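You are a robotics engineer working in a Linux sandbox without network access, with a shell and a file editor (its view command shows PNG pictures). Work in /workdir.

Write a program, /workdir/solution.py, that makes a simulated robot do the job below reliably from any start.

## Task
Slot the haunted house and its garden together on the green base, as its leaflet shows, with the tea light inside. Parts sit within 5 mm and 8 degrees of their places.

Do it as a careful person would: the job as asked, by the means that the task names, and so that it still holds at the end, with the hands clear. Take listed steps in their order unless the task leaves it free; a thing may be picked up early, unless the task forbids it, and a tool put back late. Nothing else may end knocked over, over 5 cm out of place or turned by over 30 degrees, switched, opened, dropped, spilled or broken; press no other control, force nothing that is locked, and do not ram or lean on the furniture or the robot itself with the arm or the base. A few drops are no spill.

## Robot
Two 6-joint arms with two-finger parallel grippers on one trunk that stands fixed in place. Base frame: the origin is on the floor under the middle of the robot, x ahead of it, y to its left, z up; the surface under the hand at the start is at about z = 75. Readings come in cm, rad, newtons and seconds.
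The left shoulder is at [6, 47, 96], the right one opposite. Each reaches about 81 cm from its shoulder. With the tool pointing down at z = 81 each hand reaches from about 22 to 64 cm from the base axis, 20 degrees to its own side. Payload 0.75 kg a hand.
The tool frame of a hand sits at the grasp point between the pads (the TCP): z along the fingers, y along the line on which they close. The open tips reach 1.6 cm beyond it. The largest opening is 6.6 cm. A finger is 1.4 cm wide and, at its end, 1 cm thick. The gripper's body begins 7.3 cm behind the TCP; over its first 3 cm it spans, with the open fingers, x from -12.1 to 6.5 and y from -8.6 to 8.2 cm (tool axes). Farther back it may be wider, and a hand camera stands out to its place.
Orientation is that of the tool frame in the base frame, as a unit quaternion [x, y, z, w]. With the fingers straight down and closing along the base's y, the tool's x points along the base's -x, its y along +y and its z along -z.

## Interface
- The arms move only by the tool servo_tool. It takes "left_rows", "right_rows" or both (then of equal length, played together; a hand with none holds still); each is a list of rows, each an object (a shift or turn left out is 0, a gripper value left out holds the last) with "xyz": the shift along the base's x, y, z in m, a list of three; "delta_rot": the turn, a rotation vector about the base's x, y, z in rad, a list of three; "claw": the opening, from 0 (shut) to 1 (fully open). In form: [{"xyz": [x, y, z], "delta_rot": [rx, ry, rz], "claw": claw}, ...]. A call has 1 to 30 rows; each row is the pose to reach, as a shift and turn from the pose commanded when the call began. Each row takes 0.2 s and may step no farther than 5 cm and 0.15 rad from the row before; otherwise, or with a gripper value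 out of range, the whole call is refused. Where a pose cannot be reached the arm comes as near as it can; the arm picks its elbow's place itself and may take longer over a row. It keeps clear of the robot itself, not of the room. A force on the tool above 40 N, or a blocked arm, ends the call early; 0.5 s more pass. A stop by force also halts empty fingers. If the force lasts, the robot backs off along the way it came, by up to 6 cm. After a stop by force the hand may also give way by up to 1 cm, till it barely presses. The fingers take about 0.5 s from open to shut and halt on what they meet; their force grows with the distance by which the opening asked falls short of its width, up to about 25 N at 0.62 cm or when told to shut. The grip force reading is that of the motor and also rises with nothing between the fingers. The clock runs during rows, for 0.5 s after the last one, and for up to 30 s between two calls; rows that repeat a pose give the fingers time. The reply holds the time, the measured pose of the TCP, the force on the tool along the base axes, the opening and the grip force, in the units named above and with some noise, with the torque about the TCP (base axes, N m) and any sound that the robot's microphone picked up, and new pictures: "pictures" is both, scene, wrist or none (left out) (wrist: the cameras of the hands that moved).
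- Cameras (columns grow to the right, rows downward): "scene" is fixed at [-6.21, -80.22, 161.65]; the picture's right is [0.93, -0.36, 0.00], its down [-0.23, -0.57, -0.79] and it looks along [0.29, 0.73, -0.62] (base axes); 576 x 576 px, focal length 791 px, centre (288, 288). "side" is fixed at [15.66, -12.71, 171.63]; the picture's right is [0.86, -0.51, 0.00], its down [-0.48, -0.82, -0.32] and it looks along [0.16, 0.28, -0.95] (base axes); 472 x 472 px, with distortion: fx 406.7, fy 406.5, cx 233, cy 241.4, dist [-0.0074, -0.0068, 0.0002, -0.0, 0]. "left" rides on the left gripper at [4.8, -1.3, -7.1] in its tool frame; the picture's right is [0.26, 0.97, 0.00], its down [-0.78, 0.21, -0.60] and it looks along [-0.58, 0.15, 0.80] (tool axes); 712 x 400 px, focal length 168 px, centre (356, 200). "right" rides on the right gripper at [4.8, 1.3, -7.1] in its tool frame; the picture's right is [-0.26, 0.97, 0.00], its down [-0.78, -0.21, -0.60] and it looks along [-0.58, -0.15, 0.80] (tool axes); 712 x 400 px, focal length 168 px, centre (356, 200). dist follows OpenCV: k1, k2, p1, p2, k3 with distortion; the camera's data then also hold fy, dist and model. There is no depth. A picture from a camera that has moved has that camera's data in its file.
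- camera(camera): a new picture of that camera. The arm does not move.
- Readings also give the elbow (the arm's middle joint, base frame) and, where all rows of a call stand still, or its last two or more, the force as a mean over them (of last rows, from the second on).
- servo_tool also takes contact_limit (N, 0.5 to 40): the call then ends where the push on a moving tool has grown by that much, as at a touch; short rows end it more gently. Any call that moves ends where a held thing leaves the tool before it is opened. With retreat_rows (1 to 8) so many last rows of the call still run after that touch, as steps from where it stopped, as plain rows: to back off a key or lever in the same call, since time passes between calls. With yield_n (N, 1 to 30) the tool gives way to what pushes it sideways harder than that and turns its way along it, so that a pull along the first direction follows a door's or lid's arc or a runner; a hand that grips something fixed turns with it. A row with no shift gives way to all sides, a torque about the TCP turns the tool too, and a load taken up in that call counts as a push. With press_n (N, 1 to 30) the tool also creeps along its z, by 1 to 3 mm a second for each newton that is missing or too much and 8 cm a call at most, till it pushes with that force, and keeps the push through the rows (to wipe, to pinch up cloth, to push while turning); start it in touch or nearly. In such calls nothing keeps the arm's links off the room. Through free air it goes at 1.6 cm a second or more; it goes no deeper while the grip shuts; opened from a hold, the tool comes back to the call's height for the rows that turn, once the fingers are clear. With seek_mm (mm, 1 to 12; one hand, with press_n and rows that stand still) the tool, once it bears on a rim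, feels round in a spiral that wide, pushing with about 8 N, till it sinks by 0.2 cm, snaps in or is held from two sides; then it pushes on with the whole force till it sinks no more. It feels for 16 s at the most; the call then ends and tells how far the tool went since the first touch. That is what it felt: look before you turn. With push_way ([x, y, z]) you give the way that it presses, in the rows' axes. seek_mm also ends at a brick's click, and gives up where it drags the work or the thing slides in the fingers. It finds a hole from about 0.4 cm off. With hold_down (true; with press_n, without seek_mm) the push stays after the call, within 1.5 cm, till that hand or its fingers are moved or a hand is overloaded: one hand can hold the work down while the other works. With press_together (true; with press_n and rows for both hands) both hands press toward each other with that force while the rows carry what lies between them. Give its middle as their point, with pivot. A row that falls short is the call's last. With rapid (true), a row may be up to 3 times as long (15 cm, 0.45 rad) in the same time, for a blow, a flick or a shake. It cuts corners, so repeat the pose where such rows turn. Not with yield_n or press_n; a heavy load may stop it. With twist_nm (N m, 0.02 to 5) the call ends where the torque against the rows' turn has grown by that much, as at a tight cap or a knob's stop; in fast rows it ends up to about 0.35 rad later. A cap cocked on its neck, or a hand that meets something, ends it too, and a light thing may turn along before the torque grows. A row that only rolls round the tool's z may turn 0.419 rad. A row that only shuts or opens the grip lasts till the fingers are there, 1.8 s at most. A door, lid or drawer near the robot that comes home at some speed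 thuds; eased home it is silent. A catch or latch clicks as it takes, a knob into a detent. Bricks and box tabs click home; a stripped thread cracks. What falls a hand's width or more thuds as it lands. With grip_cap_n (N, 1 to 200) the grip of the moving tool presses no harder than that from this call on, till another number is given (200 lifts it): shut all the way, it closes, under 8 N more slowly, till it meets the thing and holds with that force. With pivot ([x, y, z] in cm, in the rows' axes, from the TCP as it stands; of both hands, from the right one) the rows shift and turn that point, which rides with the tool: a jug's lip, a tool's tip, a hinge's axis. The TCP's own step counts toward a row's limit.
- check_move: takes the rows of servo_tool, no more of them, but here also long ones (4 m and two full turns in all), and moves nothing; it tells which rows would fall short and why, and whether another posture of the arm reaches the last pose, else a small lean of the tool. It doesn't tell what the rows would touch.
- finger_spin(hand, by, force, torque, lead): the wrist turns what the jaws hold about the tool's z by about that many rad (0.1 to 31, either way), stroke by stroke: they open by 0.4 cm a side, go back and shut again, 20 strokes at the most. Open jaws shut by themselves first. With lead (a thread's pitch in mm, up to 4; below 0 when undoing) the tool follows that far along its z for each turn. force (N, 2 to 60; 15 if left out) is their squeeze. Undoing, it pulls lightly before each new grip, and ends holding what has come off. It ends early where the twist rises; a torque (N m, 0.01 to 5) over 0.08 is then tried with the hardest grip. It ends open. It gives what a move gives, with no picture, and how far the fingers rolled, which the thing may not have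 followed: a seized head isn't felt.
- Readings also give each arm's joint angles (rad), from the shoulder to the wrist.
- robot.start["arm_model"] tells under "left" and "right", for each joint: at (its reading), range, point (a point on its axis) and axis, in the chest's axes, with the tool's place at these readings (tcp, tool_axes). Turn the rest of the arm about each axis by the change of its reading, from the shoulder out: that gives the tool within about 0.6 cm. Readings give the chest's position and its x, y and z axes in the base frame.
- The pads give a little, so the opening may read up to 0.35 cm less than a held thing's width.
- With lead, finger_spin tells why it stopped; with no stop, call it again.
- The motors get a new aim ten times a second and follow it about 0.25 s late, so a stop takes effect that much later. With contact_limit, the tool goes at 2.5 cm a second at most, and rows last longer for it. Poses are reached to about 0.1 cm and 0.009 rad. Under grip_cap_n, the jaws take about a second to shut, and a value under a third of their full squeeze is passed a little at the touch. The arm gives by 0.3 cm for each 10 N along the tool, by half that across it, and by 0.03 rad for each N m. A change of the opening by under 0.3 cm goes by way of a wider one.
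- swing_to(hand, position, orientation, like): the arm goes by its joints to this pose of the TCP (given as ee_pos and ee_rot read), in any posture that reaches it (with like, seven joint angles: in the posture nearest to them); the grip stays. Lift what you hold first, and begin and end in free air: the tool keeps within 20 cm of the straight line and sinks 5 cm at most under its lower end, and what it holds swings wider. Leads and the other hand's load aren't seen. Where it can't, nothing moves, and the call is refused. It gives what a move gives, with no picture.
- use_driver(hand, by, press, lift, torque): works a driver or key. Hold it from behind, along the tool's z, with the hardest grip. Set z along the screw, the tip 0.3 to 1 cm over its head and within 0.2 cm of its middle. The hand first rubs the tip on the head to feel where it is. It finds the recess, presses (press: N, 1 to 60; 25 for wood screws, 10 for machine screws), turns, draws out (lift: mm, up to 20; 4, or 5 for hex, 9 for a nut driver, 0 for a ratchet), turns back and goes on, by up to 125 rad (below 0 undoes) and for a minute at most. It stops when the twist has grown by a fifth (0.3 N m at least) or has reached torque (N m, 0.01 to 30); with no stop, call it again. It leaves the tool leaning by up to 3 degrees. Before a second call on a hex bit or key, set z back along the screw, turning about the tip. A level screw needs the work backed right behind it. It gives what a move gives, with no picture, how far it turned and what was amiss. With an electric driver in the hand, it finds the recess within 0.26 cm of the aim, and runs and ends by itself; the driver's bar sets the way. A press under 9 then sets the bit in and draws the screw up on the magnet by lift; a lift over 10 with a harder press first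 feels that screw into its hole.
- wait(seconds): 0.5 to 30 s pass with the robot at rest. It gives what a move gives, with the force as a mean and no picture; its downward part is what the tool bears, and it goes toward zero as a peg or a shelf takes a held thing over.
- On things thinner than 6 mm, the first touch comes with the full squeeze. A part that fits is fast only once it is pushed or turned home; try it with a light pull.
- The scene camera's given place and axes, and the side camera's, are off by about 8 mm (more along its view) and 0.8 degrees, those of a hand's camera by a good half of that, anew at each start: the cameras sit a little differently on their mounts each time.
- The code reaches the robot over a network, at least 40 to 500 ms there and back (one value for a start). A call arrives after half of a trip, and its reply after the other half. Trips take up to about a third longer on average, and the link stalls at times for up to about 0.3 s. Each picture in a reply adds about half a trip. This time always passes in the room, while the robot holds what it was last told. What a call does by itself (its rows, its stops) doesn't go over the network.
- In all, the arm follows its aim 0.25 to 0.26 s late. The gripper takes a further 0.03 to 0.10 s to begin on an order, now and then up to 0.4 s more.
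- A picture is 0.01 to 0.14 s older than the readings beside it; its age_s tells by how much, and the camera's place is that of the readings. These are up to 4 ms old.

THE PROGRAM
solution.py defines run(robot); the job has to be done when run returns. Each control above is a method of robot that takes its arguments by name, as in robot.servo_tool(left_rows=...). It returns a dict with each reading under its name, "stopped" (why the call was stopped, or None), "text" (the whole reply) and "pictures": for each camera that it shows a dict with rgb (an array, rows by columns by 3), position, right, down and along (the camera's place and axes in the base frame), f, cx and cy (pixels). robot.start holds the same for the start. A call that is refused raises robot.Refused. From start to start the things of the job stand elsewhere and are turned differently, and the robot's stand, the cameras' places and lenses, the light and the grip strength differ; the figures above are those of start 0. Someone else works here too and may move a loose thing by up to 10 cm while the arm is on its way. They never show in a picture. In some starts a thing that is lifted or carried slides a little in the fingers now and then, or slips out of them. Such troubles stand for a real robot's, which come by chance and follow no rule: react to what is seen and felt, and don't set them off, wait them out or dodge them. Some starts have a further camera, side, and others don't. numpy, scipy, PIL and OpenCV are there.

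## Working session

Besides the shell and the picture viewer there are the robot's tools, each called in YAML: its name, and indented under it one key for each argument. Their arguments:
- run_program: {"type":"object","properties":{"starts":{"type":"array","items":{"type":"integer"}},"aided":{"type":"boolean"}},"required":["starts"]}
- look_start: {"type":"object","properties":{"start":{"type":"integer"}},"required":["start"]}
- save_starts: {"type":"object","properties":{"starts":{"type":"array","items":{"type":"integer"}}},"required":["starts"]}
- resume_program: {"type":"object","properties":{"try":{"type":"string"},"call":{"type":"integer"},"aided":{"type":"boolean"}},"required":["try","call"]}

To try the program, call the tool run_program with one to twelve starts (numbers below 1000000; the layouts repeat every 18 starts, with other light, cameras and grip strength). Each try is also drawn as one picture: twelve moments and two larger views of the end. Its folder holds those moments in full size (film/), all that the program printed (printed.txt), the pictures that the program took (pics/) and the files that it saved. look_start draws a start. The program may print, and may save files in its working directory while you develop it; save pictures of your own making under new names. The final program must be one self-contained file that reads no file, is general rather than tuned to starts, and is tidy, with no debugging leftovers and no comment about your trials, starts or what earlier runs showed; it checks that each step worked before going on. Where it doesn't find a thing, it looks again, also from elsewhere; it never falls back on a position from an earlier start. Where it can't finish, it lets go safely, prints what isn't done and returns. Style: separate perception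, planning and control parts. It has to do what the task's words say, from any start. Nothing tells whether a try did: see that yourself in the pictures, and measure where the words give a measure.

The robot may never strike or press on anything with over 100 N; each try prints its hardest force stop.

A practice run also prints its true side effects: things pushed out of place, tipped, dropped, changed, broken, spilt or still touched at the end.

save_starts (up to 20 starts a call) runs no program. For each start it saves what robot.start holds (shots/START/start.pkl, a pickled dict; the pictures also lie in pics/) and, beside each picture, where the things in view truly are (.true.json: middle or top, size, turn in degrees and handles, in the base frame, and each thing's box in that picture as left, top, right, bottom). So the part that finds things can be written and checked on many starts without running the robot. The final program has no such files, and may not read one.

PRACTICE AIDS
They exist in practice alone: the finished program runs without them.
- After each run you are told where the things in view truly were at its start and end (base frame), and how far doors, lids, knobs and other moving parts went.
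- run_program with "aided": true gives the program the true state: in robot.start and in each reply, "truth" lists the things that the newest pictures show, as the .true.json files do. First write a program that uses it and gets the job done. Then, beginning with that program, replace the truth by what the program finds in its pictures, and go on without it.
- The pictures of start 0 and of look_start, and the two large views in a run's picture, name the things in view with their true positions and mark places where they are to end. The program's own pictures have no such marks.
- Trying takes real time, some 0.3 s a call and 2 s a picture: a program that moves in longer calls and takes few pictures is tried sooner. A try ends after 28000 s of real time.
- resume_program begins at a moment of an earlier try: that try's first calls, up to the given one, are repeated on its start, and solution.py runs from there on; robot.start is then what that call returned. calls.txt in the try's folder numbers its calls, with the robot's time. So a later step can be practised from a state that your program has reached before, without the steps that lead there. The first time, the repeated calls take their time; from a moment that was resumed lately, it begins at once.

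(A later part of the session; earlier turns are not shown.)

View /workdir/dev/a.png

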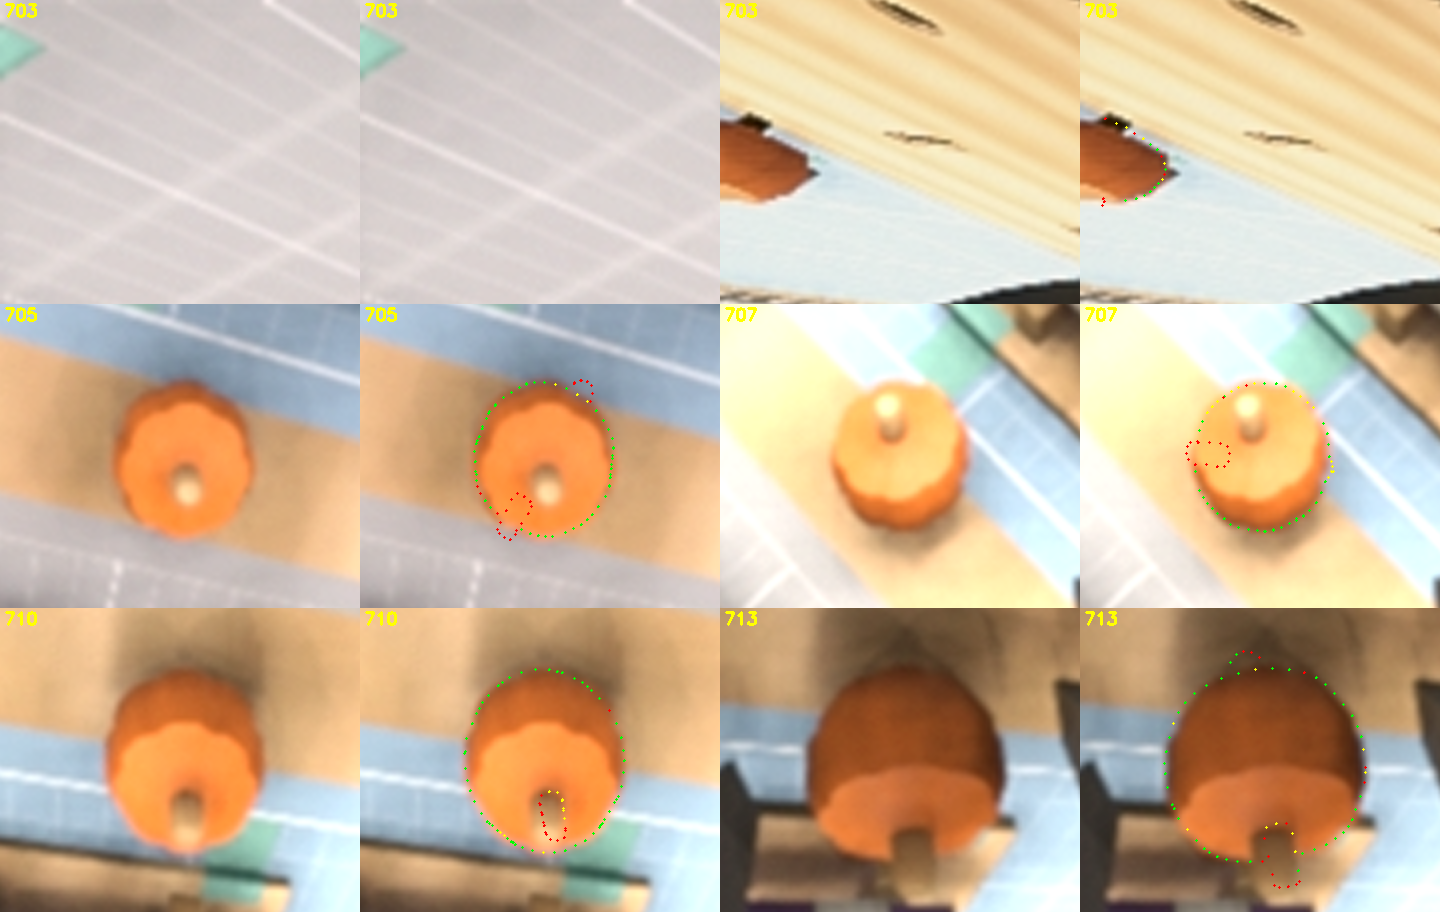

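```bash
cd /workdir && wc -l dev/src/*.py && cat dev/src/m5*.py
```

```text
   186 dev/src/m0_geometry.py
   437 dev/src/m1_models.py
   721 dev/src/m2_perception.py
   551 dev/src/m3_planning.py
   181 dev/src/m4_control.py
   531 dev/src/m5_job.py
  2607 total


# ==================================================================================================
# The job
# ==================================================================================================

LEAFLET_BY_RACK = pose(15.8, 24.1, -BOARD)
PUMPKINS = ("first pumpkin", "second pumpkin")
LOOSE = ("roof", "tea light", *PUMPKINS)
UNDER_ROOF = tuple(STEPS)[:5]
ATTEMPTS = 8

AT_TIPS = pose(*TIP)
GRASP_TOLERANCE = spread((0.2, 0.12, 0.15), (1.5, 3, 1.5))
PLATE_TOLERANCE = spread((0.07, 0.12, 0.22), (1.2, 1.5, 1.0))
ROUND_TOLERANCE = spread((0.08, 0.08, 0.22), (2.5, 2.5, 30))
HOVER = 0.5
FEELING, SEATING = 8.0, 12.0


def deviation(name, first, second):
    """The distance in cm and the angle in degrees between two poses of a part, apart from its symmetry."""
    shape = SHAPES[name]
    distance = np.linalg.norm(apply(first, shape.centre) - apply(second, shape.centre))
    if shape.round:
        return distance, angle_between(first[:3, 2], second[:3, 2])
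    return distance, min(np.degrees(np.linalg.norm(to_twist(inverse(first @ spin) @ second)[3:]))
                         for spin in spins(name))


def spans(name, grip, gap):
    """Whether shut fingers stand far enough apart to hold a part."""
    return gap > max(hold_of(name, grip).width - 0.9, 0.07)


class Job:
    """Puts the kit together, part by part, and checks each move in the pictures of both hands."""

    def __init__(self, robot):
        self.world = World(robot.start)
        self.arms = Arms(robot, self.world)
        self.views, self.sightings = [], {}
        self.stations, self.failed = {name: [] for name in SHAPES}, []

    # ---- Looking -----------------------------------------------------------------------------

    def look(self, *sides, focus=None):
        """Takes pictures and updates the world from them, also for what was moved, the part in focus last."""
        world = self.world
        self.views, self.sightings = self.arms.pictures(sides), {name: [] for name in [*SHAPES, *SIDES]}
        for view in self.views:
            track(world, view, view.side)
        if "base" in world.local:
            self.sightings["base"] = track_base(world, self.views)
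        for view in self.views:
            for name in [*world.things(), other(view.side)]:
                if name not in (focus, "base") and world.parent.get(name) not in SIDES:
                    self.sightings[name].append(track(world, view, name))
        for name in ("base", *LOOSE):
            seen = pooled(self.sightings[name])
            if seen.amount > 12 * SHAPES[name].radius and seen.share < 0.33 and world.parent[name] is None:
                find(world, self.views, name, world.centre(name), least=CLEAR)
        if focus:
            self.sightings[focus] = [track(world, view, focus) for view in self.views]

    def confirm(self, name):
        """Whether the newest views show a thing. One that they don't show clearly is sought in them anew."""
        world, sightings = self.world, self.sightings[name]
        if any(sighting.clear for sighting in sightings):
            return True
        least = max([0.45] + [sighting.share for sighting in sightings if sighting])
        guess = world.parent[name], world.local[name]
        return find(world, self.views, name, world.centre(name), [guess], least) or any(sightings)

    def look_at_load(self, name, *sides):
        """Measures how a part sits in the fingers."""
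        self.check_load(name)
        self.look(*sides)
        return measure_grip(self.world, self.views, name)

    def overhead(self, side, x, y, height=104.0):
        """Takes a hand high above a spot, or as near to it as the arm reaches."""
        chain, spot = self.world.chains[side], np.array([x, y, height])
        while (joints := reachable(chain, moved(HAND_DOWN, spot))) is None:
            spot += 0.08 * (chain.forward(parking(chain))[:3, 3] - spot)
        self.go(side, joints, MAX_GAP)

    def survey(self):
        """Finds the boards, the leaflet and the loose parts, and calibrates the arms on the way."""
        world, views = self.world, []
        for spots in (((31, 26), (31, -16)), ((44, 24), (46, -14)), ((38, 12), (36, -28)), ((30, 40), (36, -4))):
            for side, spot in reversed(list(zip(SIDES, spots))):
                self.overhead(side, *spot)
            self.look(*SIDES)
            views += self.views
            for name in BOARDS:
                if name not in world.local:
                    find(world, views[-4:], name)
            if all(name in world.local for name in BOARDS) and len(views) > 2:
                break
        else:
            raise Setback("the base and the racks were not all found")
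        world.put("leaflet", None, world.frame("garden rack") @ LEAFLET_BY_RACK, spread((0.5, 0.5, 0.05), (0.1, 0.3, 0.7)))
        for view in views:
            track(world, view, "leaflet")
        for name in LOOSE:
            find(world, views[-4:], name)
        for name in LOOSE:
            if name not in world.local:
                self.search(name)
            elif name in PUMPKINS:
                self.search(name, world.centre(name))

    def views_of(self, spot, distances):
        """Looks at a spot from two sides with a free hand."""
        world, views = self.world, []
        free = [side for side in SIDES if not world.held(side)]
        for side in sorted(free * 2, key=lambda side: np.linalg.norm(world.chains[side].shoulder - spot)):
            taken = [world.frame(eye(view.side), view)[:3, 3] for view in views]
            if len(views) < 2 and (joints := search_viewpoint(world, side, spot, taken, distances)) is not None:
                self.go(side, joints, MAX_GAP)
                self.look(side)
                views += self.views
        return views

    def guesses(self, name):
        """The (parent, pose) at which a thing is believed to be, or was lately."""
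        world = self.world
        present = [(world.parent[name], world.local[name])] if name in world.local else []
        return [*present, *self.stations[name][-2:], *([RACKED[name]] if name in RACKED else [])]

    def inspect(self, name, spot):
        """Whether a close look shows a thing near a spot."""
        views = self.views_of(spot, (15, 19, 26) if SHAPES[name].radius < 4 else (24, 29))
        return bool(views) and find(self.world, views, name, spot, self.guesses(name))

    def search(self, name, last=None):
        """Looks for a thing where it last was, and then all over the bench. Returns whether it is found.

        What is seen from afar has to pass a close look, or else it is noted as a decoy.
        """
        world, decoys = self.world, []
        spots = [apply(world.frame(board), (x, y, 0)) for board, x, y in (
            ("base", 12, 2), ("garden rack", -12, 0), ("garden rack", 9, -8), ("garden rack", 12, 12),
            ("garden rack", -8, -10), ("wall rack", 9, -6), ("base", -6, 0), ("wall rack", -9, 0))]
        if last is not None:
            if self.inspect(name, last):
                return True
            decoys.append(last)
            spots.sort(key=lambda spot: np.linalg.norm((spot - last)[:2]))
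        for spot in spots:
            views = self.views_of(spot, (24, 29))
            while views and len(decoys) < 6 and find(world, views, name, None, self.guesses(name), decoys=decoys):
                seen = world.centre(name)
                if self.inspect(name, seen):
                    return True
                decoys.append(seen)
        return False

    # ---- Moving ------------------------------------------------------------------------------

    def go(self, side, joints, gap=None):
        """Takes an arm through free air to these joints; the other arm makes way if it has to."""
        world = self.world
        if joints is None:
            raise Setback("the place is out of reach")
        traveller = Traveller(world, side, gap)
        unhindered = Traveller(world, side, gap, with_other_arm=False).clearance(joints)
        stations = traveller.route(joints) if traveller.clearance(joints) >= min(unhindered, FREE) else None
        if stations is None:
            self.send_off(other(side))
            stations = Traveller(world, side, gap).route(joints)
        if stations is None or not self.arms.travel(side, stations, gap):
            raise Setback("the arm did not get through")

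    def park(self, side):
        """Takes an arm out of the other's way. Returns whether it got there."""
        stations = Traveller(self.world, side).route(parking(self.world.chains[side]))
        return stations is not None and self.arms.travel(side, stations)

    def send_off(self, side):
        """Parks an arm, after the other one if that hems it in."""
        if not self.park(side) and not (self.park(other(side)) and self.park(side)):
            raise Setback("the arm could not make way")

    def make_room(self, side, tool):
        """Sends the other arm off if it is near a pose that this one is about to take."""
        world, joints = self.world, self.world.chains[side].solve(tool)
        if joints is None:
            raise Setback("the place is out of reach")
        obstacles = Obstacles(world.supposing(side, joints), other(side))
        if obstacles.clearance(world.true_joints(other(side)), world.gaps[other(side)]) < FREE - 0.5:
            self.send_off(other(side))

    def withdraw(self, side, least=0.0, slanting=False):
        """Lifts a hand into free air, straight up or slanting away from what is near."""
        world = self.world
        start, traveller = world.frame(side), Traveller(world, side, with_other_arm=False)
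        joints = traveller.free_above(start, least, traveller.slant(start) if slanting else 0)
        if joints is not None:
            top = world.chains[side].forward(joints)
            if top[2, 3] - start[2, 3] > 0.2:
                self.arms.line(side, top)

    def in_fingers(self, name):
        side = self.world.parent[name]
        return side in SIDES and spans(name, inverse(self.world.local[name]), self.world.gaps[side])

    def check_load(self, name):
        if not self.in_fingers(name):
            raise Setback("it is not in the fingers")

    # ---- Taking ------------------------------------------------------------------------------

    def take(self, name, transfer):
        """Brings the fingers round a part, shuts them and lifts it clear."""
        world, arms, side = self.world, self.arms, transfer.side
        source, centre = world.frame(name), world.centre(name)
        planned, gap = transfer.source @ transfer.grip, opening(name, transfer.grip)

        def tool():
            if SHAPES[name].round:
                return moved(planned, world.centre(name) - centre)
            return world.frame(name) @ inverse(source) @ planned

        def watch_part():
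            if world.parent[name] is None:
                lay(world, name, world.frame(name), 0.2, 2)
            self.look(side, focus=name)
            if not self.confirm(name):
                raise Setback("it is not where it was")
            distance, angle = deviation(name, world.frame(name), source)
            if distance > 1.0 or angle > 14:
                raise Setback("it lies otherwise than it did")

        self.make_room(side, planned)
        self.go(side, Traveller(world, side, gap, False).free_above(planned, 2), gap)
        watch_part()
        top = apply(world.frame(name), SHAPES[name].corners)[:, 2].max() - apply(tool(), TIP)[2]
        arms.settle(side, moved(tool(), (top + 0.6) * UP), AT_TIPS, 2 * GRASP_TOLERANCE, 3)
        if not arms.line(side, tool(), 0.5, contact_limit=15):
            raise Setback("the fingers met something")
        if world.parent[name] is None:
            watch_part()
        if arms.settle(side, tool(), AT_TIPS, GRASP_TOLERANCE) > 3:
            raise Setback("the fingers did not get round it")
        self.stations[name].append((world.parent[name], world.local[name]))
        if edgewise(name, transfer.grip):
            arms.touch_down(side, 0.6, FEELING - 2)
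        arms.grip(side, 0)
        if not spans(name, transfer.grip, world.gaps[side]) or world.gaps[side] > hold_of(name, transfer.grip).width + 0.5:
            arms.grip(side, gap)
            raise Setback("the fingers did not shut on it")
        arms.relax(side)
        self.enter_grip(name, side)
        if not arms.draw_out(side, 1.6):
            arms.grip(side, gap)
            world.put(name, *self.stations[name][-1], spread(0.2, 2))
            raise Setback("it sticks")
        self.withdraw(side)

    def enter_grip(self, name, side):
        """Notes that the fingers hold a part, which they have drawn into their middle."""
        world = self.world
        world.attach(name, side)
        hold = hold_of(name, inverse(world.local[name]))
        world.local[name] = moved(world.local[name], [0, -apply(world.local[name], (0, hold.y, hold.z))[1], 0])
        world.loosen(name, spread((0.1, 0.04, 0.1), (1.5, 3, 1.5)), pinch_frame(world, name))

    # ---- Putting -----------------------------------------------------------------------------

    def put(self, name, place):
        """Carries the held part to a place, feels it in and lets it go."""
        way = Descent(self.world, name, place)
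        self.make_room(way.side, way.tool(0))
        self.go(way.side, way.top)
        self.check_load(name)
        self.watch(way)
        for entry, floor in zip(place.entries, [*(entry + 1.0 for entry in place.entries[1:]), None]):
            self.thread(way, entry, floor)
        if place.final and name in UNSTEADY:
            self.true_up(way)
        self.release(name, way.side, place)

    def watch(self, way):
        """Brings the other hand's camera to where it sees a held part above its entry."""
        world, helper = self.world, other(way.side)
        twins = [world.supposing(way.side, way.joints(height)) for height in (way.place.entries[0] + HOVER, 0)]
        obstacles = Obstacles(world, helper)
        for twin in twins:
            obstacles.add_arm(twin, way.side)
        for joints in best_viewpoints(twins[0], helper, way.name, obstacles)[:4]:
            stations = Traveller(world, helper, MAX_GAP).route(joints)
            if stations is not None and self.arms.travel(helper, stations, MAX_GAP):
                return
        if not self.park(helper):
            raise Setback("the other arm could not make way")

    def thread(self, way, entry, floor):
        """Takes the part through an entry, down to a height or else home. After a miss it aims anew."""
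        world, arms = self.world, self.arms
        for attempt, aside in enumerate((0, 0, 0.17, -0.17)):
            way.aside = aside
            self.line_up(way, entry)
            self.enter(way, entry)
            self.lower(way, floor, FEELING + attempt)
            way.aside = 0.0
            if way.height() < floor + 0.4 if floor else self.sits(way):
                return
            arms.relax(way.side)
            arms.line(way.side, moved(world.frame(way.side), (entry + 1.0 - way.height()) * UP), 0.5)
        raise Setback("it does not go in")

    def line_up(self, way, entry):
        """Brings the part to just above an entry, by turns of looking and correcting."""
        world, arms, name, side, place = self.world, self.arms, way.name, way.side, way.place
        tolerance = (ROUND_TOLERANCE if SHAPES[name].round else PLATE_TOLERANCE) * (1 if entry else 2)
        board, before, chain = "base" if place.final else place.parent, place.frame(world), world.chains[side]
        for attempt in range(5):
            if not self.look_at_load(name, *([side] if attempt % 2 else [other(side), side])) and attempt > 1:
                raise Setback("it is not seen in the fingers")
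            if entry == place.entries[0] and deviation(name, world.local[name], way.grip)[1] > 12:
                raise Setback("it has turned in the fingers")
            if not self.confirm(board):
                self.withdraw(side)
                self.search(board, world.centre(board))
                raise Setback("its place was not seen")
            if np.linalg.norm((place.frame(world) - before)[:3, 3]) > 1.5:
                raise Setback("its place has moved")
            aim = chain.forward(chain.swung(way.joints(entry), HOVER))
            miss = arms.miss(side, aim, way.foot())
            if np.linalg.norm(miss[:2]) > 0.7 or np.abs(miss / tolerance)[3:].max() > 4:
                arms.settle(side, way.tool(max(way.height(), entry + 1.0)), way.foot(), 3 * tolerance, 2)
            left = arms.settle(side, aim, way.foot(), tolerance, 5, entry > 0)
            if left < 1.5 and np.abs(miss / tolerance).max() < 4:
                return

    def enter(self, way, entry):
        """Dips the part to the level of an entry and, unless it is in, takes out the drift of the dip."""
        arms, side = self.arms, way.side
        for _ in range(3):
            above = way.height() - entry
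            if above < 0.2 or not arms.dip(side, above + 0.1, contact_limit=8):
                break
        if entry and way.height() > entry - 0.3 and arms.push(side) < FEELING - 2:
            inward = unit((self.world.chains[side].shoulder - self.world.centre(way.name)) * [1, 1, 0])
            window = spread((0.13, 0.13 if SHAPES[way.name].round else 0.19, 0.25), (4, 4, 3))
            arms.settle(side, moved(way.tool(way.height()), 0.05 * inward), way.foot(), window, 4)

    def lower(self, way, floor, force):
        """Lowers the part in short steps till it is at a height, or resists with about this force."""
        arms, side = self.arms, way.side
        start, top = self.world.frame(side), way.height()
        height, aimed, progress = top, top, 1.0
        while height > (floor + 0.25 if floor else -0.8) and height - aimed < 1.2:
            seating = way.name not in UNSTEADY and height < min(0.45, way.place.entries[-1] / 2)
            step = ((SEATING if seating else force) - arms.push(side)) / STIFFNESS
            if step < 0.15 and progress < 0.1:
                return
            aimed -= np.clip(step, 0.15, 0.45)
            free = arms.line(side, moved(start, (aimed - top) * UP), 0.45, True, contact_limit=15)
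            self.check_load(way.name)
            height, progress = way.height(), height - way.height()
            if not free:
                return

    def sits(self, way):
        """Whether the held part is home. The push may have shifted the base and the parts near it a little."""
        world, name = self.world, way.name
        world.loosen("base", spread((0.05, 0.05, 0.005), (0.01, 0.01, 0.2)))
        for part in contents(world, "base"):
            if np.linalg.norm(world.centre(part) - world.centre(name)) < 9:
                world.loosen(part, JOSTLED)
        self.look_at_load(name, other(way.side), way.side)
        home, shape = way.place.frame(world), SHAPES[name]
        distance, angle = deviation(name, world.frame(name), home)
        across = apply(inverse(home) @ world.frame(name), (0, 0, shape.foot[1] / 2))[0] * (shape.kind == "plate")
        return way.height() < 0.3 and distance < 0.65 and abs(across) < 0.3 and angle < (14 if shape.round else 8)

    def true_up(self, way):
        """Draws the roof, or the bat and the roof with it, to the middle of the play along the ridge."""
        world, arms, name, side = self.world, self.arms, way.name, way.side
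        for _ in range(3):
            middle = apply(world.frame("base") @ STEPS[name], SHAPES[name].centre)
            ridge = world.frame("base")[:3, 0]
            miss = (middle - world.centre(name)) @ ridge
            if abs(miss) < 0.17:
                return
            arms.relax(side)
            arms.settle(side, moved(world.frame(side), miss * ridge + 0.05 * UP), AT_TIPS, spread(0.11, 2), 3)
            if "roof" in contents(world, "base"):
                world.loosen("roof", 2 * JOSTLED)
            self.look_at_load(name, other(side), side)

    def release(self, name, side, place):
        """Opens the fingers, draws them off and checks that the part stays."""
        world, arms = self.world, self.arms
        board = "base" if place.final else place.parent
        seat = world.within(place.parent, board) @ place.local
        self.stations[name].append((board, seat))
        arms.relax(side)
        arms.grip(side, opening(name, inverse(world.local[name]), releasing=True))
        world.put(name, board, seat, spread(0.15, 4 if SHAPES[name].round else 2))
        self.withdraw(side, 1.0, slanting=True)
        self.look(other(side), side, focus=name)
        if not self.confirm(name):
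            raise Setback("it did not stay where it was put")
        if place.final and self.in_place(name):
            world.put(name, board, seat if SHAPES[name].round else world.within(name, board), SEATED)

    # ---- The steps ---------------------------------------------------------------------------

    def in_place(self, name):
        if name not in self.world.local or self.world.parent[name] in SIDES:
            return False
        distance, angle = deviation(name, self.world.within(name, "base"), STEPS[name])
        return distance < 0.46 and angle < (20 if name in PUMPKINS else 7.5)

    def advance(self, name, aside=False):
        """Moves a part one leg on: to its place, to where it can be gripped anew, or aside."""
        world = self.world
        if world.parent[name] not in SIDES:
            transfer = plan_transfer(world, name, self.failed, aside and built_up(world, name))
            if transfer is None:
                raise Setback("no grip was found for it")
            self.failed.append((transfer.side, transfer.grip))
            self.take(name, transfer)
        self.look_at_load(name, world.parent[name])
        transfer = plan_transfer(world, name, (), aside and built_up(world, name))
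        if transfer is None:
            raise Setback("no way was found to put it down")
        self.put(name, transfer.place)
        self.failed.clear()

    def recover(self, name):
        """Lifts the hands clear and finds out where a part is. Returns whether that is known."""
        world, last = self.world, None
        held = name in world.local and self.in_fingers(name)
        if name in world.local:
            last = world.centre(name)
            if world.parent[name] in SIDES and not held:
                last[2] = ground(world, last)[0]
                world.forget(name)
        for side in SIDES:
            self.withdraw(side)
        return held or self.search(name, last) or self.search(name)

    def fit(self, name, unsure=False, aside=False):
        """Takes a part to its place or aside, and starts afresh after a setback. Returns whether it got there."""
        self.failed.clear()
        for _ in range(ATTEMPTS):
            try:
                if (unsure or name not in self.world.local or name in PUMPKINS) and not self.recover(name):
                    print(f"{name}: it was not found")
                    break
                if not self.in_place(name):
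                    self.advance(name, aside)
                if aside or self.in_place(name):
                    return True
                unsure = False
            except Setback as setback:
                print(f"{name}: {setback}")
                unsure = True
        self.let_go(name)
        return False

    def review(self, names):
        """Looks at the house from several sides. Returns those of the parts that don't show in their places.

        The roof hides much of the walls, and bears witness for them by sitting right.
        """
        world, sightings, taken = self.world, {name: [] for name in names}, []
        for side in SIDES * 2:
            joints = search_viewpoint(world, side, apply(world.frame("base"), (0, 0, 5)), taken, (22, 27))
            if joints is not None:
                self.go(side, joints, MAX_GAP)
                self.look(side)
                taken.append(world.frame(eye(side))[:3, 3])
                for name in names:
                    sightings[name] += self.sightings[name]
        shown = [name for name in names if any(sightings[name]) and self.in_place(name)]
        hidden = UNDER_ROOF if "roof" in shown else ("tea light",)
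        return [name for name in names if name not in (*shown, *hidden)]

    def pair_pumpkins(self):
        """Gives the left hole to the pumpkin that lies nearer to the left arm."""
        world = self.world
        if all(name in world.local for name in PUMPKINS):
            first, second = (np.linalg.norm(world.centre(name) - world.chains["left"].shoulder) for name in PUMPKINS)
            if second < first:
                world.swap(*PUMPKINS)

    def let_go(self, name):
        """Sets a part that is still held down on a free spot, and lifts the hands clear."""
        world, arms = self.world, self.arms
        if name in world.local and (side := world.parent[name]) in SIDES:
            with contextlib.suppress(Setback):
                self.go(side, above_free_spot(world, name))
            lowest = apply(world.frame(name), SHAPES[name].corners)[:, 2].min()
            arms.line(side, moved(world.frame(side), (TABLE_Z - lowest) * UP), 0.5, contact_limit=8)
            arms.grip(side, opening(name, inverse(world.local[name]), releasing=True))
            world.attach(name, None)
        for side in SIDES:
            self.withdraw(side)

    def run(self):
        world, done = self.world, []
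        try:
            self.survey()
            self.pair_pumpkins()
            for name in PUMPKINS:
                if name in world.local and hemmed_in(world, name):
                    self.fit(name, aside=True)
            for name in STEPS:
                if NEEDS.get(name) in (None, *done) and self.fit(name):
                    done.append(name)
            for name in self.review(done):
                print(f"{name}: it does not show in its place")
                done.remove(name)
                if NEEDS.get(name) in (None, *done) and self.fit(name, unsure=True):
                    done.append(name)
            for side in SIDES:
                self.send_off(side)
        except Setback as setback:
            print(setback)
        left = [name for name in STEPS if name not in done]
        print("Not done: " + ", ".join(left) if left else "All parts are in their places.")


def run(robot):
    Job(robot).run()
```

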